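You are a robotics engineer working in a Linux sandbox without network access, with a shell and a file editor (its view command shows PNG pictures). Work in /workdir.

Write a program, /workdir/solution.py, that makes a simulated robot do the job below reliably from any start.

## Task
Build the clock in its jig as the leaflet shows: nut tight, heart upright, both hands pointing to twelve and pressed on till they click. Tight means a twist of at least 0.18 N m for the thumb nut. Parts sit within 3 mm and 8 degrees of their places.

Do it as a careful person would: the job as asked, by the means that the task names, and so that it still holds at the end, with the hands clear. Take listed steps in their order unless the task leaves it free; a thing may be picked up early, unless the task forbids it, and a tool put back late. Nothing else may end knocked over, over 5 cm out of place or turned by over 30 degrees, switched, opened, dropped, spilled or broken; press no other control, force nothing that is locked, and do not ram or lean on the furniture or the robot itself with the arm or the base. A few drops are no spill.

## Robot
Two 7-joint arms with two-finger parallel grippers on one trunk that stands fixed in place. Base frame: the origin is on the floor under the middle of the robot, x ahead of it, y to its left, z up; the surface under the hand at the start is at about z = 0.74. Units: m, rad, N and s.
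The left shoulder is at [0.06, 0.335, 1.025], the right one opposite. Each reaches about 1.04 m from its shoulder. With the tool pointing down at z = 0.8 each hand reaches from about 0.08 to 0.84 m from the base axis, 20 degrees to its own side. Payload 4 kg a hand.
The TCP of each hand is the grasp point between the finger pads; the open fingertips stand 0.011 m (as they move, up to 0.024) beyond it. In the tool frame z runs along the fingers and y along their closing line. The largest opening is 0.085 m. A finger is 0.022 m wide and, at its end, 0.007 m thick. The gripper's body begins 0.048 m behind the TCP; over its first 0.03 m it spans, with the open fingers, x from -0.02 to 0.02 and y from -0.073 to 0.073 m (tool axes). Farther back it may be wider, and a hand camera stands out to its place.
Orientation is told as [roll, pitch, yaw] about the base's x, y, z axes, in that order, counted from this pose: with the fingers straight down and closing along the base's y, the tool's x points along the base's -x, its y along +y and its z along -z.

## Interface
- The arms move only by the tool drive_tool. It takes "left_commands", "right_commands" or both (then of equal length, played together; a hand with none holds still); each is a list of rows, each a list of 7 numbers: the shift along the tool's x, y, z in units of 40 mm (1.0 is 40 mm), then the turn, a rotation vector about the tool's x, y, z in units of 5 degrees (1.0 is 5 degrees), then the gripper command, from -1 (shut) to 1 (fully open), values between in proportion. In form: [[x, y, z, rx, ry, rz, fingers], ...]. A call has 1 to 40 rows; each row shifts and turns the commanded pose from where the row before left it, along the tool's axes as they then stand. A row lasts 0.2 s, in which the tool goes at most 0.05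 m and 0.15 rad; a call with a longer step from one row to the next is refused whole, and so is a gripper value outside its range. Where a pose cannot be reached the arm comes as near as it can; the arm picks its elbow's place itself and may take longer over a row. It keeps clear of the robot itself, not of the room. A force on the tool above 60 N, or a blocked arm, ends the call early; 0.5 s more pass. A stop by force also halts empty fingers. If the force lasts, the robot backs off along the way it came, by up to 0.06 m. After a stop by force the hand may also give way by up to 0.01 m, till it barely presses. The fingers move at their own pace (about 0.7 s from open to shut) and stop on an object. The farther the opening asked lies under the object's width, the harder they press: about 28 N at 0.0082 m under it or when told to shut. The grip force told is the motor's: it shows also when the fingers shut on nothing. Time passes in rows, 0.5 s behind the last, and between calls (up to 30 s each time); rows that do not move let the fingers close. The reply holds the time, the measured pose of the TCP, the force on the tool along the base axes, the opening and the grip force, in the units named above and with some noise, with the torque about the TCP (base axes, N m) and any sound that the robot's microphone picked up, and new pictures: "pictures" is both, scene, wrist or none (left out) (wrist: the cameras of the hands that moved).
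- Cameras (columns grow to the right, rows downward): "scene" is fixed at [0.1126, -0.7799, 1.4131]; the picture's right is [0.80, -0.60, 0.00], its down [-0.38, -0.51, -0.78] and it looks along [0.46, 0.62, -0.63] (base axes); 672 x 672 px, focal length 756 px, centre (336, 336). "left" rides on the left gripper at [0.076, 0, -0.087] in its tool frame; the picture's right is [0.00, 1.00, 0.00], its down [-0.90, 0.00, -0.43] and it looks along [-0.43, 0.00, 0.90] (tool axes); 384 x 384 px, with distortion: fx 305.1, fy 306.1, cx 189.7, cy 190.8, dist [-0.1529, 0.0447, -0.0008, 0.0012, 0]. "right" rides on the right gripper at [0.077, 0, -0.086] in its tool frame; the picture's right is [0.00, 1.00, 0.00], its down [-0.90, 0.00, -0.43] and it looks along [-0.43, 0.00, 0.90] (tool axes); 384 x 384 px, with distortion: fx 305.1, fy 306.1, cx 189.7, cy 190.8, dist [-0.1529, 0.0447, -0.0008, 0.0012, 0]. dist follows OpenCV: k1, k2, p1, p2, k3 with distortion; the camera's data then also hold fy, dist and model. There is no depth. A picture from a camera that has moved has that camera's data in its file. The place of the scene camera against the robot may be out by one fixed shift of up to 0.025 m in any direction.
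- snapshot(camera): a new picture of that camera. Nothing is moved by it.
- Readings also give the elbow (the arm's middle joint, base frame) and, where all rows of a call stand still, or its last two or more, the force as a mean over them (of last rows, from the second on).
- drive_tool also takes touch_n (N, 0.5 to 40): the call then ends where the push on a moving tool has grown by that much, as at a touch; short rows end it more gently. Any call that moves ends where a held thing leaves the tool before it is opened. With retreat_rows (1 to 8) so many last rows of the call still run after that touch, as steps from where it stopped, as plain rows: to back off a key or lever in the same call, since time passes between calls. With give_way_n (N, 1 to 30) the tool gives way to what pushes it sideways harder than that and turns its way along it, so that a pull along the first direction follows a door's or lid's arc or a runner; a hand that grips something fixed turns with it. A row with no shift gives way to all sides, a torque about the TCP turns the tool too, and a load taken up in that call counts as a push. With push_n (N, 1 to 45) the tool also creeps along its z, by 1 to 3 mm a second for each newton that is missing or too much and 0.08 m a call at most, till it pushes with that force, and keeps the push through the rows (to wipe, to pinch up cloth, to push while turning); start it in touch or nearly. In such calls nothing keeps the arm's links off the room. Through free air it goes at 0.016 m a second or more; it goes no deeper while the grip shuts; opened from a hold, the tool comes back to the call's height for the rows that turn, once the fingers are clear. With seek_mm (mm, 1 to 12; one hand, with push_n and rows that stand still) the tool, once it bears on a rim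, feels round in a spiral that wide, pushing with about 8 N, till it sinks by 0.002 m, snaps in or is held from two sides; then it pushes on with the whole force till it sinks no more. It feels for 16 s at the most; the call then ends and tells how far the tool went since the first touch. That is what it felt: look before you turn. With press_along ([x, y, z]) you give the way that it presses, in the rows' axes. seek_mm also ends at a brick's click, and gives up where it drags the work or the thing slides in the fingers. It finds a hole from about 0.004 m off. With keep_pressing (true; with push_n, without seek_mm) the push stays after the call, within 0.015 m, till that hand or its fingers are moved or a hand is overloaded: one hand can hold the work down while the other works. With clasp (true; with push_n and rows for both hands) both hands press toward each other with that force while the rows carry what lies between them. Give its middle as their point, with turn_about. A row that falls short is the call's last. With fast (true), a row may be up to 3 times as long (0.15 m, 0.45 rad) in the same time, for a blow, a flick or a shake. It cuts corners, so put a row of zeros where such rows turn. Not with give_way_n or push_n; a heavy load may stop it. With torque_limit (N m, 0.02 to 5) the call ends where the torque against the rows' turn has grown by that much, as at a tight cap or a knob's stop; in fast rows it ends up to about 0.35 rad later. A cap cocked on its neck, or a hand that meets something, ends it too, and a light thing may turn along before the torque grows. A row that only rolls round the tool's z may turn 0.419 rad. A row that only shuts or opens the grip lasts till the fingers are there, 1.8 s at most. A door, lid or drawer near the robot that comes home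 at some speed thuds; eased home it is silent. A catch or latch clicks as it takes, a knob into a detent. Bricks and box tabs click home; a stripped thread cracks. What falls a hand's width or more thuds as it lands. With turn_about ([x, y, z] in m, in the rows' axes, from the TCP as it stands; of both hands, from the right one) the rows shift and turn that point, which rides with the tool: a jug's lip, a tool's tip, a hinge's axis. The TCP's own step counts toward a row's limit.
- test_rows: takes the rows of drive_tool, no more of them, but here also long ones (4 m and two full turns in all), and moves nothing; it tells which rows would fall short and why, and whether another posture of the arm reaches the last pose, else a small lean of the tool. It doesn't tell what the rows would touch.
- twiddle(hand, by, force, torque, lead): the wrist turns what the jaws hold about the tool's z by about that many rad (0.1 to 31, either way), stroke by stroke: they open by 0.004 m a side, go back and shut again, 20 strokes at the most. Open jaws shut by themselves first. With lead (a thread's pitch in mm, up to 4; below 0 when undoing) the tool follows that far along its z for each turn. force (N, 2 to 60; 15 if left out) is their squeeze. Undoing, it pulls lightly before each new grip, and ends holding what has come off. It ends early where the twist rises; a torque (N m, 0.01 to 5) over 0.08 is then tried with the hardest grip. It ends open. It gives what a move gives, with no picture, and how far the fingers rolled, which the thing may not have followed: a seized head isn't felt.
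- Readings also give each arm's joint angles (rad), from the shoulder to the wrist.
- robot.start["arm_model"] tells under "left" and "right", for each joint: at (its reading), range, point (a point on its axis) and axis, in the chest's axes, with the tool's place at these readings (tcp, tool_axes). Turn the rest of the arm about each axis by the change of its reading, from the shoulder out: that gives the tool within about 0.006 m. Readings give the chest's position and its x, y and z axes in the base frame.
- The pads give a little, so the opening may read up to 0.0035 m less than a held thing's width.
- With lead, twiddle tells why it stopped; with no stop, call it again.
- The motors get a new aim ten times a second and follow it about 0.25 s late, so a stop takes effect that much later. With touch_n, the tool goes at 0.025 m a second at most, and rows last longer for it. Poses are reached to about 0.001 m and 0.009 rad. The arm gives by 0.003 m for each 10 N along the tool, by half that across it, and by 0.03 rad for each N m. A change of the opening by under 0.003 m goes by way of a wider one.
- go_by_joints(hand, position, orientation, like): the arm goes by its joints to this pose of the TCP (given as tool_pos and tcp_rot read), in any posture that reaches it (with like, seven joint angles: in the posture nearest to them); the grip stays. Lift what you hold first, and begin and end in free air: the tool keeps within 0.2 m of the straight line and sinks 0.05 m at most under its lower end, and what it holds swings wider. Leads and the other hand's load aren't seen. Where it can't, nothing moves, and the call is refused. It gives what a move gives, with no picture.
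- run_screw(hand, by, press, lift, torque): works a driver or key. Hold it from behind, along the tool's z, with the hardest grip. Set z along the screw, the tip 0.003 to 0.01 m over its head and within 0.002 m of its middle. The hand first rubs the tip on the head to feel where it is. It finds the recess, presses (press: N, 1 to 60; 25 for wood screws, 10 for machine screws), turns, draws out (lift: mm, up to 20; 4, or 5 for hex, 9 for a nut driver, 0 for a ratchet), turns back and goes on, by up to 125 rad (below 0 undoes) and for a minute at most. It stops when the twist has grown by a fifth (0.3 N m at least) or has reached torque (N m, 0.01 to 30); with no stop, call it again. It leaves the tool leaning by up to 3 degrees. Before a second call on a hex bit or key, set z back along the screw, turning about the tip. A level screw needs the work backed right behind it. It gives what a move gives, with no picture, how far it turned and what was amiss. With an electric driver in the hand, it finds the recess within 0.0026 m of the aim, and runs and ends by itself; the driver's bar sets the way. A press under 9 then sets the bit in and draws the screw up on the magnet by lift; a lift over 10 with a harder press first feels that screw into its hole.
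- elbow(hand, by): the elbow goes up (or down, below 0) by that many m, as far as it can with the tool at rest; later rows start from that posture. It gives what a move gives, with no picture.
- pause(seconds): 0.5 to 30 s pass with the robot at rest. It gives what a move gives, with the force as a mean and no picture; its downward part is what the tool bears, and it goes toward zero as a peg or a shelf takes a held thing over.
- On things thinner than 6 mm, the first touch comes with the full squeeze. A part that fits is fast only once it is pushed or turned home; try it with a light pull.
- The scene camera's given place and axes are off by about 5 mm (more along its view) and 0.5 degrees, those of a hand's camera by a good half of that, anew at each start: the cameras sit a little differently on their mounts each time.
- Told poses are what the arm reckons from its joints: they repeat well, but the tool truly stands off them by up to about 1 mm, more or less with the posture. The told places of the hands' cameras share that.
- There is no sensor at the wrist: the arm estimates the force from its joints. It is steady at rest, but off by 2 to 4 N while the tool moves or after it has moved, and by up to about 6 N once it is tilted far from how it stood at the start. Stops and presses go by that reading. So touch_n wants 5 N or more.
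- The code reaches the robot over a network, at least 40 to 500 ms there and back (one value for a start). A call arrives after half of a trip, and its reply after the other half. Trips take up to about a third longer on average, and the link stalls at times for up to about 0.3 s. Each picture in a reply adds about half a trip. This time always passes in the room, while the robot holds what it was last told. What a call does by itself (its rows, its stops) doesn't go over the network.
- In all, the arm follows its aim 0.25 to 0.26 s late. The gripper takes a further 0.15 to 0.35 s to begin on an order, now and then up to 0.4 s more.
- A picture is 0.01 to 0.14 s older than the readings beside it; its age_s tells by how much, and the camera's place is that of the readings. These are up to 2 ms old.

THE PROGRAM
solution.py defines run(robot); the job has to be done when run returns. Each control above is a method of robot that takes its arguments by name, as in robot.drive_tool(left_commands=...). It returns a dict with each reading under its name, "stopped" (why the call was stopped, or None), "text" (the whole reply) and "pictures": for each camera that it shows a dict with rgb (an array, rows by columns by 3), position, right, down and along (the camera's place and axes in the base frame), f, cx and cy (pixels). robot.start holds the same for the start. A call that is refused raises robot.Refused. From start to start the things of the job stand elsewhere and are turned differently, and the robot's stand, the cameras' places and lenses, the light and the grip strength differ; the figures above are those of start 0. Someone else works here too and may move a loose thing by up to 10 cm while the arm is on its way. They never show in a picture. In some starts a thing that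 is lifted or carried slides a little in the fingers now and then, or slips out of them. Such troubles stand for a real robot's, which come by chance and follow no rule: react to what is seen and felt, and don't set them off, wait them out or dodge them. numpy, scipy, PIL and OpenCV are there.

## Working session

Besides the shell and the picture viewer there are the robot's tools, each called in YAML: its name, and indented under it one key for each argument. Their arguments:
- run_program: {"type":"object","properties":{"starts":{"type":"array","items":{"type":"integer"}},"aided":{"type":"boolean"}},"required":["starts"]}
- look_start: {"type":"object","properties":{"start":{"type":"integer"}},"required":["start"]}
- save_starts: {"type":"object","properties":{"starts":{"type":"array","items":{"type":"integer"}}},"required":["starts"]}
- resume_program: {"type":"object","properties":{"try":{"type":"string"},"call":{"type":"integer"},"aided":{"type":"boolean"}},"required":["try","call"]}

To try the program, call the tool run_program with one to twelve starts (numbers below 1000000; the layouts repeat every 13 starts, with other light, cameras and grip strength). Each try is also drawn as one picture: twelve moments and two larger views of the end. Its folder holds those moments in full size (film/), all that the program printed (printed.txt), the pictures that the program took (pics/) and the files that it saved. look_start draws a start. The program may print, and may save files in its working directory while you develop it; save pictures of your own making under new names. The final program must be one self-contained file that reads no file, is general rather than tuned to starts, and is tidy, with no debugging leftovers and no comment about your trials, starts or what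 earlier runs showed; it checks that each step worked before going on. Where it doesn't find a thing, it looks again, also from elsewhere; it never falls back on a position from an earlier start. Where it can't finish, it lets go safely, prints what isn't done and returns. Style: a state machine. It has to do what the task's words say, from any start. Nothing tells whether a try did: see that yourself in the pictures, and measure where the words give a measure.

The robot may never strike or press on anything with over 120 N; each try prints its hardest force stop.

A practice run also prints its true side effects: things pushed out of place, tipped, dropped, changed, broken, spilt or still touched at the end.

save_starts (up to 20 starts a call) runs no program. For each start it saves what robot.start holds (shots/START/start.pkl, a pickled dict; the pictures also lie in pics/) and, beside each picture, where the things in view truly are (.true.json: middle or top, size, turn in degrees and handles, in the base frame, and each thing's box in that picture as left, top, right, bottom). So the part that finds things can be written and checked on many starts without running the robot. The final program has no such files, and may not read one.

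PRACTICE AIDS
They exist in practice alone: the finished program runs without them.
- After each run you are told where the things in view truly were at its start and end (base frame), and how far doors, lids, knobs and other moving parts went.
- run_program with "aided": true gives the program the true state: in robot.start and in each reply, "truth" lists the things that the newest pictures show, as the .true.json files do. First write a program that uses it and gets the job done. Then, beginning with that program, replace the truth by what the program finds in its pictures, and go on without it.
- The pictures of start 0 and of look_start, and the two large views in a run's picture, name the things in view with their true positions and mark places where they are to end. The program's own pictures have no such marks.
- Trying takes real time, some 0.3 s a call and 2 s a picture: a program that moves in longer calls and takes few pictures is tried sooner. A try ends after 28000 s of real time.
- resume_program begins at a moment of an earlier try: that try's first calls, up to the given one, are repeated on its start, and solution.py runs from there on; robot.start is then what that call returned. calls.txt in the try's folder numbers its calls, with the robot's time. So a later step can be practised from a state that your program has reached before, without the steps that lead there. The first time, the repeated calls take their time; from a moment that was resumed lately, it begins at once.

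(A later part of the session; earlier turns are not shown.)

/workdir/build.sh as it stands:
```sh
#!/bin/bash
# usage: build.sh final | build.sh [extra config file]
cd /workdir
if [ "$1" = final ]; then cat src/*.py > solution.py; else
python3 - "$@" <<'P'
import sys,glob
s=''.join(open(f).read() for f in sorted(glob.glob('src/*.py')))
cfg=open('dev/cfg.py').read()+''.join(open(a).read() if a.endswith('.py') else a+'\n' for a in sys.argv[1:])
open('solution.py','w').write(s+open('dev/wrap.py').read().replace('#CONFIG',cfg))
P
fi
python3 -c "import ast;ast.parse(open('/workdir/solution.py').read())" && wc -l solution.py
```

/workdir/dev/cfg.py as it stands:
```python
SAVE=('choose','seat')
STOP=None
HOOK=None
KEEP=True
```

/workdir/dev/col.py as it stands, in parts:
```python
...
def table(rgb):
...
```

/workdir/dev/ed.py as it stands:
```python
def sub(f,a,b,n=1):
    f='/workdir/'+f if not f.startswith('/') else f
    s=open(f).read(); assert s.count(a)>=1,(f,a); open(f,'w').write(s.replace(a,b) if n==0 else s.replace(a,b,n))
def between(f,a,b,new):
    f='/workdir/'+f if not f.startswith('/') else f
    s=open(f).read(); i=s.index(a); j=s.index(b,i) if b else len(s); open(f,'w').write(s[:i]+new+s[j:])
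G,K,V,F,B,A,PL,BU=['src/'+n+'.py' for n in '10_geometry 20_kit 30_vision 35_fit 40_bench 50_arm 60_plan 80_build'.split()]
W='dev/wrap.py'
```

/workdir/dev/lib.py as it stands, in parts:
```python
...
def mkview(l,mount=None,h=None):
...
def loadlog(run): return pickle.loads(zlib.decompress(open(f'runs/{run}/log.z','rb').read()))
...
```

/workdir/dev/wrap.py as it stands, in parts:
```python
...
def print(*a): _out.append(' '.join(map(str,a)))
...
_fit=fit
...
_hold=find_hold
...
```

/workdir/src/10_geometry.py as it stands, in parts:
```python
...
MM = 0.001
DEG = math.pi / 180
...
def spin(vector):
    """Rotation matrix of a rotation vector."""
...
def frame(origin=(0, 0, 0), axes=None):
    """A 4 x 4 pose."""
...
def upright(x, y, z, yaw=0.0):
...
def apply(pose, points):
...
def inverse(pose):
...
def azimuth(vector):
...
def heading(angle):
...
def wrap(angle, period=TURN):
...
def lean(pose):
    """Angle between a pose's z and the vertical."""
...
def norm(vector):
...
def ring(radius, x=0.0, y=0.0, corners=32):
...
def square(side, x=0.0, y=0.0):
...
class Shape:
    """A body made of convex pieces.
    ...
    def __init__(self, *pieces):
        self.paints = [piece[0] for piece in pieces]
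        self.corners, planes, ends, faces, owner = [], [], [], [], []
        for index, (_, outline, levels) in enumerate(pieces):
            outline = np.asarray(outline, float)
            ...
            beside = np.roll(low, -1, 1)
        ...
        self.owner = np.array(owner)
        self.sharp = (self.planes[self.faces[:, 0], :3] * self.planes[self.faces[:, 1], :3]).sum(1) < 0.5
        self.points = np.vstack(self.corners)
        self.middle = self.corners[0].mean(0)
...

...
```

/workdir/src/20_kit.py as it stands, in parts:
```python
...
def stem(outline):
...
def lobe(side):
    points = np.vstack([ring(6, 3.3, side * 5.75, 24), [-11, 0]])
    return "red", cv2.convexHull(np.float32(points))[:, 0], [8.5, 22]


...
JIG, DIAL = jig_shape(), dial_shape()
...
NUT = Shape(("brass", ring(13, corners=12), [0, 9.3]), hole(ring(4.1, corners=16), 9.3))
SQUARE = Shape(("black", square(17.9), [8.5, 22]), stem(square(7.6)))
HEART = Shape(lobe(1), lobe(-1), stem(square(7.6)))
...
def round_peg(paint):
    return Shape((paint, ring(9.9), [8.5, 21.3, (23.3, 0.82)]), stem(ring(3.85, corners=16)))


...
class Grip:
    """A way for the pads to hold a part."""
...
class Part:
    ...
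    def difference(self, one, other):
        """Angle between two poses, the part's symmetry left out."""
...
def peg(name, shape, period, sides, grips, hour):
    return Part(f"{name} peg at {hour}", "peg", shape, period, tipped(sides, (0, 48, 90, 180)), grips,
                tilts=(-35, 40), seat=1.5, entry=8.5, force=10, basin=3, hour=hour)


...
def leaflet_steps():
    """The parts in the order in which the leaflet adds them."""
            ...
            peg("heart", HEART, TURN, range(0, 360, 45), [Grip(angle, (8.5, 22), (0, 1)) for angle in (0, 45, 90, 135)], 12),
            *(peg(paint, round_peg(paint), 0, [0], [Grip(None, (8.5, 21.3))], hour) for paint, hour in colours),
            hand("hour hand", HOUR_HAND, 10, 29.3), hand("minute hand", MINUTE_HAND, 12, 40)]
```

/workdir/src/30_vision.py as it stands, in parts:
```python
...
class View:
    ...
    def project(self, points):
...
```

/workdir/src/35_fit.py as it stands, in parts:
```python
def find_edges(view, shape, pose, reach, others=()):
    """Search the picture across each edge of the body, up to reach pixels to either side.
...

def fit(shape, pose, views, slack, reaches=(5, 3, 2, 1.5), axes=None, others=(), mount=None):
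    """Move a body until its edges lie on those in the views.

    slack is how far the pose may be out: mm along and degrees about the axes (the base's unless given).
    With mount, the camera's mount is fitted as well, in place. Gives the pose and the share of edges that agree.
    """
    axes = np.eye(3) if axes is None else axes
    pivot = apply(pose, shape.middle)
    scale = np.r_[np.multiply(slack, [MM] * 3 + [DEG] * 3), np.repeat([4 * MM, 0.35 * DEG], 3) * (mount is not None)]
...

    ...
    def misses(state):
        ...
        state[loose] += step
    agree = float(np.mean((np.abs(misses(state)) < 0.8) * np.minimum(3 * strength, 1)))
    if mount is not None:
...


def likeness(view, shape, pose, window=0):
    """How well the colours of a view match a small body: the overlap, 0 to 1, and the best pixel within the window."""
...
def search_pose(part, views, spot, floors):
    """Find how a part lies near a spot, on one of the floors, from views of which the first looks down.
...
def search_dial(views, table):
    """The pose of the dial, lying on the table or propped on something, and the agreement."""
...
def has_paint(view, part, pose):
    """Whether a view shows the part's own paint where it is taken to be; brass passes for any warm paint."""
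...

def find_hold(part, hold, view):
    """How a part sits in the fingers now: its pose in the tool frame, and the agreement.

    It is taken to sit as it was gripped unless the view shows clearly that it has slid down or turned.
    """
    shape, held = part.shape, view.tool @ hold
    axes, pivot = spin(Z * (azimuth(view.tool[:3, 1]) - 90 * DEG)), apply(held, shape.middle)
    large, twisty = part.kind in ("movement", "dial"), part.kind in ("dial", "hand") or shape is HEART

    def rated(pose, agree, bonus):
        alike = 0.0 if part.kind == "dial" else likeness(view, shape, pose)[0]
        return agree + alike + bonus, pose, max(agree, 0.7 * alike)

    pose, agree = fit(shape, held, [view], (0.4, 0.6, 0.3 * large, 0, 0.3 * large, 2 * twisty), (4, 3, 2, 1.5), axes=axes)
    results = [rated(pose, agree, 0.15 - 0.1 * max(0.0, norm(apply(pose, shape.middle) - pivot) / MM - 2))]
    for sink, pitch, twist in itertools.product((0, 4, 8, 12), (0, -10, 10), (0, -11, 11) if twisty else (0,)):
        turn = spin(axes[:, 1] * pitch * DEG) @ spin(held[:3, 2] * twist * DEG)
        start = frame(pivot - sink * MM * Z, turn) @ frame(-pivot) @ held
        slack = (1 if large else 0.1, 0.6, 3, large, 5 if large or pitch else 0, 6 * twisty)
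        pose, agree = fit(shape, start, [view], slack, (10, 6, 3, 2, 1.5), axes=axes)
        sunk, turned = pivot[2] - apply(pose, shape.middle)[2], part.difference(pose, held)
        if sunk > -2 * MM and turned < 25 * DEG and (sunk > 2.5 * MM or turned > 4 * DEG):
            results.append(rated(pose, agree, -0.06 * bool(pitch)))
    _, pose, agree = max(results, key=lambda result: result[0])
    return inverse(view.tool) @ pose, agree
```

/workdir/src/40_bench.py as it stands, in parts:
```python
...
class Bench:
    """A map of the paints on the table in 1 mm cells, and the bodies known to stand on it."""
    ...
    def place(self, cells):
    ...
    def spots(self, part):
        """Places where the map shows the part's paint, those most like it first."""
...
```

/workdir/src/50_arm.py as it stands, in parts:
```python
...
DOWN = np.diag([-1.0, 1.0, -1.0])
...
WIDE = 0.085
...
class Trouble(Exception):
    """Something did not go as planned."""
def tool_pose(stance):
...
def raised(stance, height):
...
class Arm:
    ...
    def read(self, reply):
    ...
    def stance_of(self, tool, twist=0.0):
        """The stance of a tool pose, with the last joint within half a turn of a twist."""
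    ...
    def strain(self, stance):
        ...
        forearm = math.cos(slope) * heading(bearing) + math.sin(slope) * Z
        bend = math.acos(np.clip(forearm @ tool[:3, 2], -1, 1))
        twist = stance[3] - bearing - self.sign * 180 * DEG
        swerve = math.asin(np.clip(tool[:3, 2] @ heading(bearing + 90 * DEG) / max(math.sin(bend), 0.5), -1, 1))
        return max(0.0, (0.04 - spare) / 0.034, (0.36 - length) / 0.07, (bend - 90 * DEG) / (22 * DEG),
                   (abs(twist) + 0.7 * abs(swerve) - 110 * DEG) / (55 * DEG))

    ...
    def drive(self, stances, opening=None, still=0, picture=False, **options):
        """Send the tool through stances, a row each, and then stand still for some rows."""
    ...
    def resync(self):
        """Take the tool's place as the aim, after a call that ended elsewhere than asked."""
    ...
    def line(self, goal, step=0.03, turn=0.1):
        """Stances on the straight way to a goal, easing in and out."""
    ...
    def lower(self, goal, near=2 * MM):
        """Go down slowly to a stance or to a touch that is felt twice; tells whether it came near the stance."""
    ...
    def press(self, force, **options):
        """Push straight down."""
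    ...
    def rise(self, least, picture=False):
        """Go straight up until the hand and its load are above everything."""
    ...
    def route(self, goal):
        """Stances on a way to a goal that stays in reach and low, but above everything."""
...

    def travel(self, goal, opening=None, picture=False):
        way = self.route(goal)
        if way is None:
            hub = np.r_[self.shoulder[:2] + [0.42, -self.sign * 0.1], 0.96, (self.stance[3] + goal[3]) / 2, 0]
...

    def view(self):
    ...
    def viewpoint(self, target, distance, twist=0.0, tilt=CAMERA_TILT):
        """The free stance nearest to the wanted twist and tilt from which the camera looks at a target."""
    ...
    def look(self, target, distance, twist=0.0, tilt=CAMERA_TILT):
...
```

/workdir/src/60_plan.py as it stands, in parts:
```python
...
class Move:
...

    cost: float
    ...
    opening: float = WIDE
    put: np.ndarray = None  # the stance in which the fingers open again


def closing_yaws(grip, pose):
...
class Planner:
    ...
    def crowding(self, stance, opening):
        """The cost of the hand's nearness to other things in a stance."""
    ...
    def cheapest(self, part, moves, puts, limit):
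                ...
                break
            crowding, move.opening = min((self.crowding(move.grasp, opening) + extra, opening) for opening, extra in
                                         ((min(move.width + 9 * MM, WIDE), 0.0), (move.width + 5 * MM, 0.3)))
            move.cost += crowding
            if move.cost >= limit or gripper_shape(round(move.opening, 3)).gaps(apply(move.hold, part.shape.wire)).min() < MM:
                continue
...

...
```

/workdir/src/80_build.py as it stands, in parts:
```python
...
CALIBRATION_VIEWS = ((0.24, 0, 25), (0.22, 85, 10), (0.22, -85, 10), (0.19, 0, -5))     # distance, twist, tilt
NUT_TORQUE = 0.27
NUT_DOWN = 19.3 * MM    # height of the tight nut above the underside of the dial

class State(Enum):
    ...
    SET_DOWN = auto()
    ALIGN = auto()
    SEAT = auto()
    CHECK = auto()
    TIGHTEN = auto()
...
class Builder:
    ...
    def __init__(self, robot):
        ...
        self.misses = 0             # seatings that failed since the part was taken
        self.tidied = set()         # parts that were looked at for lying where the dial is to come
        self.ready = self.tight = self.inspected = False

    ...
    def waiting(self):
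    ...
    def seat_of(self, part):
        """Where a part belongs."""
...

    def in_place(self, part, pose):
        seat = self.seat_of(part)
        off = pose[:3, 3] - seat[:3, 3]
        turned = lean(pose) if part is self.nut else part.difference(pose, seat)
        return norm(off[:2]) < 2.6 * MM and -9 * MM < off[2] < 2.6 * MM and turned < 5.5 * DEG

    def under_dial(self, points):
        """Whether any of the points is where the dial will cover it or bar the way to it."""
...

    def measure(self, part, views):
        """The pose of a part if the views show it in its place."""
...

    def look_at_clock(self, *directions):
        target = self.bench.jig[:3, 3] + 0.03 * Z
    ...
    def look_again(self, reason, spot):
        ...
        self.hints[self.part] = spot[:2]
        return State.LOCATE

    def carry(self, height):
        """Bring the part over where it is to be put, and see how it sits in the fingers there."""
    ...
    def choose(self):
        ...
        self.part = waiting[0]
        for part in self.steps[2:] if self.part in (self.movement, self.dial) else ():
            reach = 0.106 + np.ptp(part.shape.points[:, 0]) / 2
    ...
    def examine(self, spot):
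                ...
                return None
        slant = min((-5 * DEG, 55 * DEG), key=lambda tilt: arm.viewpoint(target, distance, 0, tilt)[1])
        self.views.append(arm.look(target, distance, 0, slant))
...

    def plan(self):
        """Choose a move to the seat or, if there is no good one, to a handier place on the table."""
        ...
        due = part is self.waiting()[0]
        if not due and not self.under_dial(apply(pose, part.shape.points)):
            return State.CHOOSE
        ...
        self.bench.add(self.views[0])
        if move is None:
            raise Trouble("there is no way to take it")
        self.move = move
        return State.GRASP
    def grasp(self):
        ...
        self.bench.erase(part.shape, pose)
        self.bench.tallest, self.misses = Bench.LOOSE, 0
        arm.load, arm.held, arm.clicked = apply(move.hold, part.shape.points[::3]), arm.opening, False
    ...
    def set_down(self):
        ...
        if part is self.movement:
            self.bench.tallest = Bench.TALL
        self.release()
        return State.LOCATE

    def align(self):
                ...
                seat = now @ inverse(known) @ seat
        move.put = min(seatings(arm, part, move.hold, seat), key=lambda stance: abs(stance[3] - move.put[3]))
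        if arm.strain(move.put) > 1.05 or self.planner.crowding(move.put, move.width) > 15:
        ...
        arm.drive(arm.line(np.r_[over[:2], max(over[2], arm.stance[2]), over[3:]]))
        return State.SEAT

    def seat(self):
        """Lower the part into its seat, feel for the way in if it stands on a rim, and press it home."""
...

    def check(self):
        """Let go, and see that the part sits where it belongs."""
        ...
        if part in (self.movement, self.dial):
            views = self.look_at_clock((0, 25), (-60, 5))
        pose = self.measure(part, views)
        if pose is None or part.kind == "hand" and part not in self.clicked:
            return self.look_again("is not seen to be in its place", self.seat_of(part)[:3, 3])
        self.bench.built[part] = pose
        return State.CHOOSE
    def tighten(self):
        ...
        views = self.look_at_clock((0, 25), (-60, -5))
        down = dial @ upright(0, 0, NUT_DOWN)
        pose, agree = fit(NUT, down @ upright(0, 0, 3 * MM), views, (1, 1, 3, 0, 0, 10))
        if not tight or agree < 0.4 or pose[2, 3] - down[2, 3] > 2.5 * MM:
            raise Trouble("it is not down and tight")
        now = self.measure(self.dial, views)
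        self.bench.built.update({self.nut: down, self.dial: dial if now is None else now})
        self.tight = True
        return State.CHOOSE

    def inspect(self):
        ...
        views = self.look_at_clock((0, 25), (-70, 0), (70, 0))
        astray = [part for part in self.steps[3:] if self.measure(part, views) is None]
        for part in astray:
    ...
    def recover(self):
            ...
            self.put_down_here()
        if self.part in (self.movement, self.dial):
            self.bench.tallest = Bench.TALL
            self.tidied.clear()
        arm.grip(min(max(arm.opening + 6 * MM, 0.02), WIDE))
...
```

```bash
cd /workdir && python3 - <<'E'
exec(open('/workdir/dev/ed.py').read())
sub(G,".sum(1) < 0.5\n",".sum(1) < 0.7\n")
sub(K,"ring(9.9), [8.5, 21.3, (23.3, 0.82)]","ring(9.9), [8.5, 19.6, (22.5, 0.86), (23.4, 0.3)]")
sub(K,"[Grip(None, (8.5, 21.3))]","[Grip(None, (8.5, 21))]")
sub(K,"(0, 48, 90, 180)","(0, 24, 48, 90, 180)")
between(F,"def find_hold(",None,'''def find_hold(part, hold, view):
    """How a part sits in the fingers now: its pose in the tool frame, and the agreement.

    It is taken to sit as it was gripped unless the view shows clearly that it has slid down or turned.
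    """
    shape, held = part.shape, view.tool @ hold
    axes, pivot = spin(Z * (azimuth(view.tool[:3, 1]) - 90 * DEG)), apply(held, shape.middle)
    large, twisty = part.kind in ("movement", "dial"), part.kind in ("dial", "hand") or shape is HEART

    def rated(pose, agree, bonus):
        alike = 0.0 if part.kind == "dial" else likeness(view, shape, pose)[0]
        return agree + alike + bonus, pose, max(agree, 0.7 * alike)

    pose, agree = fit(shape, held, [view], (0.6, 1, 0.5, 0, 1, 2 * twisty), (4, 3, 2, 1.5), axes=axes)
    results = [rated(pose, agree, 0.15 - 0.1 * max(0.0, norm(apply(pose, shape.middle) - pivot) / MM - 2.2))]
    pitches = (0, -10, 10, -30, 30, -60, 60) if part.kind == "peg" else (0, -10, 10)
    for sink, pitch, twist in itertools.product((0, 4, 8, 12), pitches, (0, -11, 11) if twisty else (0,)):
        turn = spin(axes[:, 1] * pitch * DEG) @ spin(held[:3, 2] * twist * DEG)
        start = frame(pivot - sink * MM * Z, turn) @ frame(-pivot) @ held
        slack = (1 if large or abs(pitch) > 10 else 0.1, 1, 3, large, 5 if large or pitch else 0, 6 * twisty)
        pose, agree = fit(shape, start, [view], slack, (10, 6, 3, 2, 1.5), axes=axes)
        sunk, turned = pivot[2] - apply(pose, shape.middle)[2], part.difference(pose, held)
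        if sunk > -2 * MM and turned < (abs(pitch) + 20) * DEG and (sunk > 2.5 * MM or turned > 4 * DEG):
            results.append(rated(pose, agree, -0.06 * bool(pitch)))
    _, pose, agree = max(results, key=lambda result: result[0])
    return inverse(view.tool) @ pose, agree
''')
E
cat > dev/th.py <<'E'
exec(open('dev/off.py').read())
parts={p.name:p for p in leaflet_steps()}
tot=Counter()
for run in sys.argv[1:]:
  seen=Counter()
  for l in loadlog(run):
    if 'hold' not in l or 'truth' not in l: continue
    name,hold,pose=l['hold']; part=parts[name]; seen[name]+=1
    v=mkview(l); v.pose=pose; v.eye=pose[:3,3]
    T=l['truth']; T=T['things'] if isinstance(T,dict) else T
    pts=part.shape.points; mid=(pts.min(0)+pts.max(0))/2
    c0=apply(v.tool@hold,mid); tr=[t for t in T if norm(t['centre']-c0)<0.02]
    if not tr or seen[name]>2: continue
    t0=time.time(); h,ag=_hold(part,hold,v); p=v.tool@h; c=apply(p,mid); ax=spin(Z*(azimuth(v.tool[:3,1])-90*DEG)); t=tr[0]
    err=(t['centre']-c)@ax*1e3; le=lean(p)/DEG; ye=wrap((t['yaw']+90)*DEG-azimuth(p[:3,0]),part.period or 1e-3)/DEG*(part.kind!='nut')*(le<20)
    sl=(t['centre']-c0)@ax*1e3
    bad=abs(err[0])>1.8 or abs(err[2])>1.9 or abs(le-t['tilt'])>4 or abs(ye)>2.5
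    real=norm(sl)>2.6 or abs(t['tilt']-lean(v.tool@hold)/DEG)>4
    tot['n']+=1; tot['bad']+=bad; tot['real']+=real
    if bad or real: print('BAD ' if bad else 'ok  ',run[4:],l['n'],name[:9],'true slide',np.round(sl,1),'tilt',t['tilt'],'was',round(lean(v.tool@hold)/DEG),'| err',np.round(err,1),'lean',round(le),'yawerr',round(ye),'ag',round(ag,2),round(time.time()-t0,1))
print(tot)
E
python3 dev/th.py 013_start1 013_start3 013_start4 013_start5 013_start8 013_start11 012_start0 012_start7 012_start2 012_start4
```

```text
ok   start1 205 brown peg true slide [-1.2 -0.4  7.4] tilt 78 was 0 | err [ 1.3 -0.3  1.8] lean 77 yawerr 0 ag 0.95 0.3
BAD  start3 54 square pe true slide [ 0.2  0.1 -0.1] tilt 1 was 0 | err [-2.1  0.3  2.4] lean 3 yawerr 0 ag 0.89 0.2
BAD  start3 104 square pe true slide [-0.7 -0.2 -0.3] tilt 0 was 0 | err [-2.8 -1.1  2.4] lean 3 yawerr 0 ag 0.98 0.2
BAD  start3 118 square pe true slide [-0.6 -0.1 -1. ] tilt 0 was 0 | err [-2.5 -1.1  2.9] lean 4 yawerr 0 ag 0.9 0.2
BAD  start4 108 square pe true slide [-0.4  0.3 -0.4] tilt 0 was 0 | err [-1.7 -0.2  2.5] lean 3 yawerr 0 ag 0.98 0.3
BAD  start5 95 square pe true slide [-0.2 -0.4 -1. ] tilt 0 was 0 | err [-1.4  0.   6. ] lean 5 yawerr 0 ag 0.91 0.2
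BAD  start5 122 square pe true slide [-0.  -0.8  0.1] tilt 0 was 0 | err [-0.8 -1.4  3.5] lean 4 yawerr 0 ag 0.93 0.2
BAD  start5 181 yellow pe true slide [ 0.8 -0.1 -2.8] tilt 0 was 0 | err [-0.4 -0.4  2.5] lean 2 yawerr 0 ag 0.87 0.3
BAD  start5 273 blue peg  true slide [-2.6 -0.5  3.8] tilt 29 was 0 | err [-3.1 -1.7  3.5] lean 0 yawerr 0 ag 0.62 0.3
BAD  start8 79 square pe true slide [-0.4  0.3 -1.3] tilt 0 was 0 | err [-2.2  1.1  3.6] lean 3 yawerr 0 ag 0.98 0.3
BAD  start8 93 square pe true slide [-0.   0.1  0.1] tilt 1 was 0 | err [-1.2 -0.5  5.1] lean 10 yawerr 0 ag 0.96 0.2
ok   start11 30 movement true slide [-1.1 -0.5 -8.6] tilt 6 was 0 | err [-1.1  0.2  1.2] lean 6 yawerr 0 ag 0.84 0.3
BAD  start11 91 square pe true slide [-1.7  1.   0.1] tilt 1 was 0 | err [-2.3  0.1  2.6] lean 3 yawerr 0 ag 1.0 0.2
BAD  start11 105 square pe true slide [-1.2  0.1 -1.5] tilt 0 was 0 | err [-2.8 -0.7  3.7] lean 4 yawerr 0 ag 0.94 0.2
BAD  start11 119 square pe true slide [-1.6  0.6 -0.1] tilt 1 was 0 | err [-2.8 -0.2  4. ] lean 4 yawerr 0 ag 0.96 0.2
ok   start0 45 movement true slide [ 6.  -0.1 -3. ] tilt 13 was 0 | err [ 0.3 -1.1 -0.3] lean 13 yawerr 0 ag 0.78 0.3
ok   start7 31 movement true slide [ 0.2  0.2 -5.1] tilt 0 was 0 | err [ 0.1 -0.7  1.5] lean 1 yawerr 0 ag 0.65 0.3
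BAD  start7 46 square pe true slide [-0.1 -0.6 -1.9] tilt 90 was 90 | err [ 1.7 -1.5  2.6] lean 27 yawerr 0 ag 0.92 0.3
Counter({'n': 114, 'bad': np.int64(14), 'real': 6})
```

```bash
cd /workdir && cat > dev/pegfit2.py <<'E'
exec(open('dev/off.py').read())
import re
which=sys.argv[1]
cases=[]
for run in ['013_start1','013_start4','013_start5','013_start8','013_start3','013_start11']:
    L={l['n']:l for l in loadlog(run)}; txt=open(f'runs/{run}/debug.txt').read()
    ms=[np.array(m.split(),float)*1e-3 for m in re.findall(r'mount\[([^\]]*)\]',txt)]
    mount={'left':ms[0],'right':ms[-1]}
    for m in re.finditer(r'#(\d+) search ('+which+r')[a-z \d]*\(([-\d.]+),([-\d.]+),([-\d.]+) yaw([-\d.]+) lean([\d.]+)\)',txt):
        n=int(m[1]); 
        if float(m[7])>1 or abs(float(m[5])-740)>1: continue
        ls=[L[k] for k in (n-1,n,n+1,n+2) if k in L and L[k]['tag'].startswith(('locate','grasp'))]
        vs=[mkview(l,mount[[k for k in l['pictures']][0]]) for l in ls]
        cases.append((upright(*(np.array([m[3],m[4],m[5]],float)*1e-3),float(m[6])*DEG),vs))
print(len(cases))
if which=='square':
    def mk(p): return Shape(("black",square(p[0]),[p[1],p[3]-p[2],(p[3],p[4])]),stem(square(7.6)))
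    p=np.array([17.9,8.5,2.5,22,0.88]); st=np.array([0.15,0.4,0.8,0.3,0.03]); ks=(0,2,3,4); old=SQUARE
elif which=='heart':
    def mk(p):
        def lobe(side):
            points=np.vstack([ring(p[0],p[1],side*p[2],24),[p[3],0]]); return "red",cv2.convexHull(np.float32(points))[:,0],[8.5,p[4]]
        return Shape(lobe(1),lobe(-1),stem(square(7.6)))
    p=np.array([6,3.3,5.75,-11,22.]); st=np.array([0.2,0.3,0.2,0.4,0.3]); ks=(0,2,3,4); old=HEART
def cost(p,sh=None):
    sh=sh or mk(p); tot=[];zs=[];ags=[]
    for pose,vs in cases:
        q,ag=_fit(sh,pose,vs,(2,2,2,0,0,2),(2,1.5)); zs.append(q[2,3]-0.74); ags.append(ag)
        for v in vs:
            loc,n,px,w=find_edges(v,sh,q,1.5); d=((v.project(apply(q,loc))-px)*n).sum(1)
            tot.append((w*np.log1p((d/0.3)**2)).sum()/max(w.sum(),1e-6) if len(w) else 0)
    return np.round([np.mean(tot),np.mean(zs)*1e3,np.mean(ags)],3)
print('old',cost(None,old))
best=cost(p); print(best)
for it in range(7):
    for k in ks:
        for s in(1,-1):
            q=p.copy(); q[k]+=s*st[k]
            if which=='square' and (q[2]<0.1 or q[4]>0.999): continue
            c=cost(q)
            if c[0]<best[0]: best,p=c,q; break
        else: st[k]*=0.6
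    print(p,best,flush=True)
E
python3 dev/pegfit2.py square; python3 dev/pegfit2.py heart; cat > /tmp/a.py <<'E'
exec(open('dev/off.py').read())
ims=[]
def crop(run,n,name,half=32):
    l={l['n']:l for l in loadlog(run)}[n]; v=mkview(l)
    T=l['truth']; T=T['things'] if isinstance(T,dict) else T
    t=min([t for t in T if name in t['name']],key=lambda t:norm(v.project(np.array(t['centre']))-[192,170])); print(t)
    c=v.project(np.array(t['centre'])); zoom=200/half
    M=np.array([[zoom,0,-(c[0]-half)*zoom],[0,zoom,-(c[1]-half)*zoom]],float)
    ims.append((255*(cv2.warpAffine(v.rgb,M,(400,400),flags=cv2.INTER_CUBIC).clip(0,255)/255)**0.7).astype(np.uint8))
for n in(41,42,43,46): crop('012_start7',n,'square',45) if n in {l['n'] for l in loadlog('012_start7')} else None
for n in(89,93): crop('013_start8',n,'square',45)
for n in(116,120): crop('013_start8',n,'heart',45)
while len(ims)%4: ims.append(ims[0]*0)
cv2.imwrite('v/a.png',np.vstack([np.hstack(ims[i:i+4]) for i in range(0,len(ims),4)])[...,::-1])
E
python3 /tmp/a.py
```

```text
20
old [ 0.867 -0.152  0.837]
[1.226 1.328 0.641]
[17.9   8.5   1.7  22.3   0.85] [0.952 1.101 0.636]
[17.81  8.5   0.9  22.    0.88] [0.754 0.609 0.857]
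[17.72  8.5   0.9  22.    0.88] [0.752 0.647 0.861]
[17.72  8.5   0.42 21.82  0.88] [0.711 0.403 0.891]
[17.774  8.5    0.42  21.64   0.88 ] [0.689 0.511 0.893]
[17.774  8.5    0.42  21.46   0.88 ] [0.682 0.649 0.892]
[17.774  8.5    0.42  21.46   0.88 ] [0.682 0.649 0.892]
8
old [0.806 0.339 0.917]
[0.806 0.339 0.917]
[  5.8    3.3    5.75 -11.    22.3 ] [0.769 0.212 0.911]
[  5.8    3.3    5.75 -11.    22.3 ] [0.769 0.212 0.911]
[  5.92    3.3     5.678 -10.856  22.12 ] [0.734 0.338 0.926]
[  5.92    3.3     5.678 -10.856  22.12 ] [0.734 0.338 0.926]
[  5.92     3.3      5.7212 -10.7696  22.12  ] [0.727 0.335 0.927]
[  5.92     3.3      5.7212 -10.7696  22.12  ] [0.727 0.335 0.927]
[  5.92      3.3       5.7212  -10.7696   22.15888] [0.726 0.302 0.928]
{'name': 'square peg', 'centre': [0.649, -0.085, 0.749], 'size': [0.018, 0.018, 0.022], 'yaw': -92.0, 'tilt': 90, 'foot_top_z': [0.74, 0.758]}
{'name': 'square peg', 'centre': [0.423, -0.099, 0.785], 'size': [0.018, 0.018, 0.022], 'yaw': 120.0, 'tilt': 90, 'foot_top_z': [0.775, 0.794]}
{'name': 'square peg', 'centre': [0.822, 0.004, 0.751], 'size': [0.018, 0.018, 0.022], 'yaw': 64.0, 'tilt': 0, 'foot_top_z': [0.74, 0.762]}
{'name': 'square peg', 'centre': [0.533, -0.28, 0.824], 'size': [0.018, 0.018, 0.022], 'yaw': 2.0, 'tilt': 1, 'foot_top_z': [0.813, 0.835]}
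{'name': 'heart peg', 'centre': [0.409, 0.036, 0.751], 'size': [0.024, 0.021, 0.022], 'yaw': 46.0, 'tilt': 0, 'foot_top_z': [0.74, 0.762]}
{'name': 'heart peg', 'centre': [0.694, -0.275, 0.823], 'size': [0.024, 0.021, 0.022], 'yaw': -89.0, 'tilt': 0, 'foot_top_z': [0.812, 0.834]}
```

View /workdir/v/a.png

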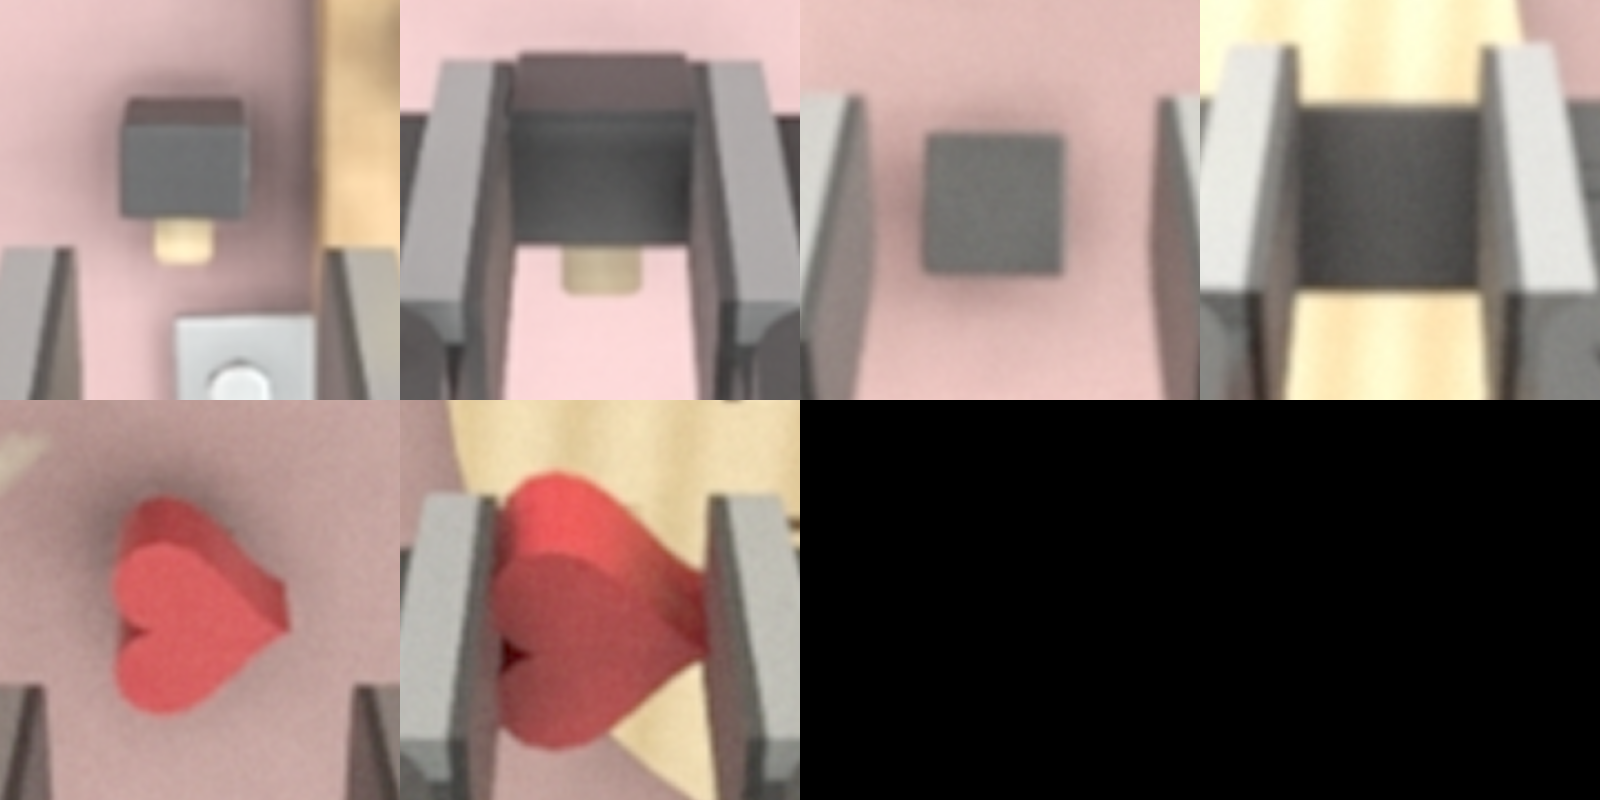

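```bash
cd /workdir && python3 - <<'E'
exec(open('/workdir/dev/ed.py').read())
sub(K,'("black", square(17.9), [8.5, 22])','("black", square(17.7), [8.6, 21.7])')
sub(K,"ring(6, 3.3, side * 5.75, 24), [-11, 0]","ring(5.95, 3.3, side * 5.7, 24), [-10.8, 0]")
sub(F,"axes=None, others=(), mount=None):","axes=None, others=(), mount=None, within=0.8):")
sub(F,"Gives the pose and the share of edges that agree.\n    \"\"\"\n    axes","Gives the pose and the share of edges\n    that agree to within so many pixels.\n    \"\"\"\n    axes")
sub(F,"(np.abs(misses(state)) < 0.8)","(np.abs(misses(state)) < within)")
sub(F,"(4, 3, 2, 1.5), axes=axes)\n    results","(4, 3, 2), axes=axes, within=1.4)\n    results")
sub(F,"slack, (10, 6, 3, 2, 1.5), axes=axes)","slack, (10, 6, 3, 2, 2), axes=axes, within=1.4)")
E
python3 dev/th.py 013_start1 013_start3 013_start4 013_start5 013_start8 013_start11 012_start0 012_start7 012_start2 012_start4
```

```text
BAD  start1 205 brown peg true slide [-1.2 -0.4  7.4] tilt 78 was 0 | err [ 1.4 -0.3  2.1] lean 77 yawerr 0 ag 0.98 0.3
ok   start5 181 yellow pe true slide [ 0.8 -0.1 -2.8] tilt 0 was 0 | err [ 0.5 -0.1 -1.7] lean 0 yawerr 0 ag 0.84 0.3
BAD  start5 273 blue peg  true slide [-2.6 -0.5  3.8] tilt 29 was 0 | err [-3.  -1.6  3.7] lean 0 yawerr 0 ag 0.63 0.3
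ok   start11 30 movement true slide [-1.1 -0.5 -8.6] tilt 6 was 0 | err [-1.1  0.2  1.2] lean 6 yawerr 0 ag 0.94 0.3
ok   start0 45 movement true slide [ 6.  -0.1 -3. ] tilt 13 was 0 | err [ 0.3 -1.1 -0.3] lean 13 yawerr 0 ag 0.89 0.3
ok   start7 31 movement true slide [ 0.2  0.2 -5.1] tilt 0 was 0 | err [ 0.1 -0.7  1.4] lean 1 yawerr 0 ag 0.79 0.3
Counter({'n': 114, 'real': 6, 'bad': np.int64(2)})
```

```bash
cd /workdir && python3 - <<'E'
exec(open('/workdir/dev/ed.py').read())
sub(F,"if sunk > -2 * MM and turned < (abs(pitch) + 20) * DEG and","if sunk > -(2 + abs(pitch) / 10) * MM and turned < (abs(pitch) + 20) * DEG and")
E
cat > dev/th2.py <<'E'
exec(open('dev/off.py').read())
parts={p.name:p for p in leaflet_steps()}
rng=np.random.default_rng(0); res={}
for run in sys.argv[1:]:
  seen=Counter()
  for l in loadlog(run):
    if 'hold' not in l or not l['tag'].startswith('align'): continue
    name,hold,pose=l['hold']; part=parts[name]; seen[name]+=1
    if seen[name]>1 or part.kind in('movement','dial'): continue
    v=mkview(l); v.pose=pose; v.eye=pose[:3,3]
    h0,_=_hold(part,hold,v); p0=v.tool@h0; piv=apply(p0,part.shape.middle)
    ax=spin(Z*(azimuth(v.tool[:3,1])-90*DEG))
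    s=rng.uniform(2,8); pit=rng.choice([0,rng.uniform(-13,13)])
    pin=frame(piv+s*MM*Z,spin(ax[:,1]*pit*DEG))@frame(-piv)@p0
    h,ag=_hold(part,inverse(v.tool)@pin,v); p=v.tool@h
    e=(p[:3,3]-p0[:3,3])@ax*1e3
    k=part.kind if part.kind!='peg' else name.split()[0] if part.period else 'round'
    res.setdefault(k,[]).append(f"s{s:.0f} p{pit:.0f}: x{e[0]:.1f} z{e[2]:.1f} a{part.difference(p,p0)/DEG:.0f}"+(' <<' if abs(e[0])>2.5 or abs(e[2])>3 else ''))
for k,v in res.items(): print(k,' | '.join(v))
E
python3 dev/th2.py 013_start1 013_start3 013_start4 013_start8
```

```text
nut s6 p0: x-0.0 z0.0 a0 | s8 p-4: x0.3 z0.2 a4 | s8 p0: x0.1 z-0.2 a0 | s6 p-12: x0.0 z-0.1 a0
square s2 p0: x-1.0 z1.2 a1 | s7 p3: x-0.7 z-0.1 a3 | s5 p11: x-0.3 z-0.0 a1 | s5 p-5: x1.3 z-0.4 a5 | s4 p-3: x0.8 z-0.8 a3 | s7 p-7: x2.0 z7.0 a7 << | s5 p0: x0.0 z4.0 a1 << | s8 p-1: x0.3 z-0.1 a1 | s7 p0: x-0.0 z0.1 a0 | s2 p7: x-1.9 z0.9 a4 | s5 p0: x0.1 z-2.2 a0 | s7 p0: x0.0 z-0.0 a0
heart s7 p0: x-0.1 z0.0 a0 | s3 p9: x2.2 z-2.2 a6 | s7 p-2: x0.6 z-0.0 a2 | s4 p-2: x-1.2 z2.3 a1
round s2 p6: x-1.7 z1.5 a4 | s3 p0: x-0.1 z2.6 a0 | s4 p-2: x-1.1 z2.2 a1 | s2 p0: x-0.4 z1.4 a0 | s6 p3: x-1.8 z4.3 a0 << | s4 p13: x0.4 z-1.0 a0 | s6 p4: x-1.2 z0.2 a4 | s6 p-3: x0.9 z-0.1 a3 | s7 p-7: x-0.1 z-0.0 a1 | s2 p-4: x0.2 z1.8 a3 | s3 p-1: x-0.9 z1.6 a0 | s3 p-12: x0.0 z-1.7 a2 | s4 p-8: x0.1 z-1.8 a1 | s5 p0: x0.0 z-0.1 a0 | s6 p-8: x0.2 z-0.7 a1 | s4 p-10: x0.1 z-0.6 a1 | s6 p5: x-0.2 z0.1 a1 | s3 p6: x-0.9 z2.5 a4 | s8 p12: x-0.2 z0.4 a0 | s7 p0: x0.0 z-0.0 a0 | s8 p-9: x-0.0 z-0.9 a2 | s7 p8: x-0.2 z-0.6 a1 | s5 p-7: x0.2 z4.5 a5 << | s8 p-6: x-0.1 z0.0 a1 | s5 p-6: x2.0 z-0.7 a6 | s3 p0: x-1.1 z1.9 a0 | s3 p0: x-0.5 z2.2 a0 | s6 p1: x-0.4 z-0.1 a1 | s5 p-6: x0.1 z-1.2 a2 | s4 p8: x0.6 z-0.9 a0 | s8 p-3: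 x0.2 z-0.6 a1 | s5 p0: x0.0 z-0.1 a0
hand s6 p0: x0.5 z0.2 a5 | s4 p-0: x-0.8 z2.4 a1 | s6 p0: x0.0 z-0.0 a0 | s5 p0: x0.0 z-0.1 a0 | s2 p6: x-0.5 z1.0 a3 | s3 p-2: x-0.2 z1.4 a3
```

```bash
cd /workdir && python3 - <<'E'
exec(open('/workdir/dev/ed.py').read())
# ---- arm: keep off the straight wrist, and unwind a flipped one
sub(A,'''        bend = math.acos(np.clip(forearm @ tool[:3, 2], -1, 1))
''','''        bend = math.acos(np.clip(forearm @ tool[:3, 2], -1, 1))
        droop = (math.sin(slope) * heading(bearing) - math.cos(slope) * Z) @ tool[:3, 2]    # at 0 the wrist may flip over
''')
sub(A,'''(bend - 90 * DEG) / (22 * DEG),
''','''(bend - 90 * DEG) / (22 * DEG), 1 - droop / 0.25,
''')
sub(A,'''    def travel(self, goal, opening=None, picture=False):
        way = self.route(goal)
''','''    def unwind(self):
        """Bring the arm back to its usual posture, high above the table."""
        self.drive(self.line(raised(self.stance, max(0.0, 1.02 - self.stance[2]))))
        bearing = -self.sign * 15 * DEG
        for tilt, ahead in itertools.product((50, 35, 65), (0.48, 0.4)):
            tool = tool_pose([*(self.shoulder + ahead * heading(bearing))[:2], 1.08, bearing + math.pi, tilt * DEG])
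            try:
                self.read(self.robot.go_by_joints(
                    hand=self.side, position=tool[:3, 3].tolist(), like=[bearing, 0.1, 0.0, 1.9, 0.0, 0.3, 0.0],
                    orientation=Rotation.from_matrix(tool[:3, :3] @ DOWN).as_euler("xyz").tolist()))
                return self.resync()
            except self.robot.Refused:
                continue
        raise Trouble(f"the {self.side} arm does not get back to its usual posture")

    def travel(self, goal, opening=None, picture=False):
        if abs(self.reply[self.side + "_joint angles"][4]) > 90 * DEG + abs(self.stance[4]):
            self.unwind()
        way = self.route(goal)
''')
# ---- planner: tell how crowded a move is
sub(PL,'''    put: np.ndarray = None  # the stance in which the fingers open again
''','''    put: np.ndarray = None  # the stance in which the fingers open again
    crowding: float = 0.0   # how much of the cost is due to things near the part
''')
sub(PL,'''            crowding, move.opening = min((self.crowding(move.grasp, opening) + extra, opening) for opening, extra in
                                         ((min(move.width + 9 * MM, WIDE), 0.0), (move.width + 5 * MM, 0.3)))
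            move.cost += crowding
''','''            move.crowding, move.opening = min((self.crowding(move.grasp, opening) + extra, opening) for opening, extra in
                                              ((min(move.width + 9 * MM, WIDE), 0.0), (move.width + 5 * MM, 0.3)))
            move.cost += move.crowding
''')
# ---- builder
sub(BU,"    ALIGN = auto()\n","    ALIGN = auto()\n    POINT = auto()\n")
sub(BU,'''        self.tidied = set()         # parts that were looked at for lying where the dial is to come
''','''        self.blocker = None         # a part that keeps the fingers from another
        self.suspects = []          # paints and places that were looked at for being in the way
''')
between(BU,"    def in_place(","    def under_dial",'''    def in_place(self, part, pose):
        seat = self.seat_of(part)
        off = pose[:3, 3] - seat[:3, 3]
        turned = lean(pose) if part is self.nut else part.difference(pose, seat)
        return norm(off[:2]) < 2.6 * MM and -9 * MM < off[2] < 2.6 * MM and turned < (7 if part in self.clicked else 5.5) * DEG

''')
between(BU,"    def measure(","    def look_at_clock",'''    def sight_dial(self, views, others=()):
        """Put the dial where these views show it, so that their errors cancel."""
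        bodies = [body for body in self.bench.bodies(but=self.dial)[1:]] + list(others)
        pose, agree = fit(DIAL, self.bench.built[self.dial], views, (1.5, 1.5, 0.5, 0, 0, 0.4), (6, 4, 2, 1.5), others=bodies)
        if agree > 0.5:
            self.bench.built[self.dial] = pose
        return agree > 0.5

    def measure(self, part, views):
        """The pose of a part if the views show it in its place."""
        pose, agree = fit(part.shape, self.seat_of(part), views, (1, 1, 2, 0, 0, 3 * bool(part.period)),
                          others=self.bench.bodies(but=part))
        return pose if agree > 0.55 and self.in_place(part, pose) else None

    def suspect(self, parts, place, reach):
        """Turn to the nearest of these parts that may reach to so near a place, unless it was looked at before."""
        near = [(norm(spot - place) - np.ptp(part.shape.points[:, 0]) / 2, part, spot)
                for part in parts for spot in self.bench.spots(part) if norm(spot - place) > 0.008
                and all(paint != part.paint or norm(spot - old) > 0.012 for paint, old in self.suspects)]
        distance, part, spot = min(near, key=lambda found: found[0], default=(math.inf, None, None))
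        if distance < reach:
            self.suspects.append((part.paint, spot))
            self.part, self.hints[part] = part, spot
        return distance < reach

''')
between(BU,"        for part in self.steps[2:] if self.part in","        return State.LOCATE\n\n    def locate",'''        if self.part in (self.movement, self.dial):
            self.suspect(self.steps[2:], self.bench.jig[:2, 3], 0.106)
''')
between(BU,"        slant = min((-5 * DEG","    def plan(self)",'''        slant = min(SLANTS, key=lambda slant: arm.viewpoint(target, distance, *slant)[1] + 5 * abs(slant[0]))
        self.views.append(arm.look(target, distance, *slant))
        if at_seat and self.dial in self.bench.built:
            self.sight_dial(self.views)
        if at_seat and (pose := self.measure(part, self.views)) is not None:
            return pose
        if part is self.dial:
            pose, agree = search_dial(self.views, self.bench.top)
            return pose if agree > 0.6 else None
        pose, score, agree = search_pose(part, self.views, spot, floors)
        return pose if score > 0.45 and agree > 0.45 and has_paint(self.views[0], part, pose) else None

''')
sub(BU,"NUT_TORQUE = 0.27\n","SLANTS = ((0, -5 * DEG), (75 * DEG, 50 * DEG), (-75 * DEG, 50 * DEG))                   # twist, tilt\nNUT_TORQUE = 0.27\n")
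sub(BU,"        if not due and not self.under_dial(apply(pose, part.shape.points)):","        if not due and part is not self.blocker and not self.under_dial(apply(pose, part.shape.points)):")
sub(BU,'''        if move is None:
            raise Trouble("there is no way to take it")
''','''        if move is None or move.crowding > 2:
            others = [other for other in self.waiting()[1:] if other is not part and other is not self.dial]
            if self.suspect(others, apply(pose, part.shape.middle)[:2], np.ptp(part.shape.points[:, 1]) / 2 + 0.02):
                self.blocker = self.part
                return State.LOCATE
        if move is None:
            raise Trouble("there is no way to take it")
''')
sub(BU,"self.bench.tallest, self.misses = Bench.LOOSE, 0","self.bench.tallest, self.misses, self.blocker = Bench.LOOSE, 0, None")
between(BU,"        seat = self.seat_of(part)\n        if part is not self.dial:","        move.put = min(seatings",'''        held, shift = [(part.shape, arm.tool @ move.hold)], np.eye(4)
        if part is self.movement:
            jig, agree = fit(JIG, self.bench.jig, [view], (1.5, 1.5, 0.5, 0, 0, 0.4), (6, 4, 2, 1.5), others=held)
            shift = jig @ inverse(self.bench.jig) if agree > 0.4 else shift
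        elif part is not self.dial:
            self.sight_dial([view], held)
        seat = shift @ self.seat_of(part)
''')
between(BU,"        return State.SEAT\n\n    def seat","    def check(",'''        return State.POINT if part.kind == "hand" else State.SEAT

    def point(self):
        """Thread a hand onto its shaft, short of the click, and turn it till it is seen to point to twelve."""
        part, move, arm, seat = self.part, self.move, self.arm, self.seat_of(self.part)
        arm.lower(raised(move.put, 4 * MM))
        for _ in range(0 if arm.clicked else 3):
            arm.drive([], still=1, picture=True)
            hold, agree = find_hold(part, move.hold, arm.view())
            off = wrap(azimuth(seat[:3, 0]) - azimuth((arm.tool @ hold)[:3, 0]))
            if agree < 0.35 or abs(off) < 2 * DEG:
                break
            turn = upright(*seat[:3, 3], off) @ frame(-seat[:3, 3])
            move.hold, move.put = hold, arm.stance_of(turn @ tool_pose(move.put))
            arm.drive(arm.line(np.r_[move.put[:2], arm.stance[2], move.put[3:]]))
        return State.SEAT

    def seat(self):
        """Lower the part into its seat, feel for the way in if it stands on a rim, and press it home."""
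        part, arm = self.part, self.arm
        arm.lower(raised(self.move.put, -3 * MM), near=6 * MM)
        if not self.push_home(2.5 * MM - self.slid):
            arm.press(10, seek_mm=4)
            found = "it sank" in (arm.reply["stopped"] or "")
            if not self.push_home(5 * MM if found and part.kind == "peg" else 2.5 * MM):
                self.misses += 1
                arm.rise(0.02)
                if self.misses >= 3:
                    raise Trouble("it does not go into its seat")
                return State.ALIGN
        if part.force > 8 and not arm.clicked:
            arm.press(part.force)
        return State.CHECK

    def push_home(self, within):
        """Press the part down for as long as it sinks; tells whether it is so near the depth of its seat then."""
        arm = self.arm
        for _ in range(6):
            before = arm.tool[2, 3]
            arm.press(min(self.part.force, 8))
            if arm.tool[2, 3] - self.move.put[2] < within or arm.clicked and self.part.kind == "hand":
                return True
            if before - arm.tool[2, 3] < 2 * MM:
                break
        return False

''')
sub(BU,"2.5 * MM - self.slid","2.5 * MM")
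sub(BU,'''            views = self.look_at_clock((0, 25), (-60, 5))
        pose = self.measure(part, views)
''','''            views = self.look_at_clock((0, 25), (-60, 5))
        else:
            self.sight_dial(views)
        pose = self.measure(part, views)
''')
sub(BU,'''        now = self.measure(self.dial, views)
        self.bench.built.update({self.nut: down, self.dial: dial if now is None else now})
        self.tight = True
''','''        self.bench.built[self.nut], self.tight = down, True
''')
sub(BU,'''        down = dial @ upright(0, 0, NUT_DOWN)
''','''        self.sight_dial(views)
        down = self.bench.built[self.dial] @ upright(0, 0, NUT_DOWN)
''')
sub(BU,'''        astray = [part''','''        self.sight_dial(views)
        astray = [part''')
sub(BU,'''            self.bench.tallest = Bench.TALL
            self.tidied.clear()
''','''            self.bench.tallest = Bench.TALL
        self.suspects.clear()
''')
sub(BU,"bodies = [body for body in self.bench.bodies(but=self.dial)[1:]] + list(others)","bodies = [*self.bench.bodies(but=self.dial), *others]")
E
grep -n "tidied" src/*.py; ./build.sh
```

```text
1931 solution.py
```

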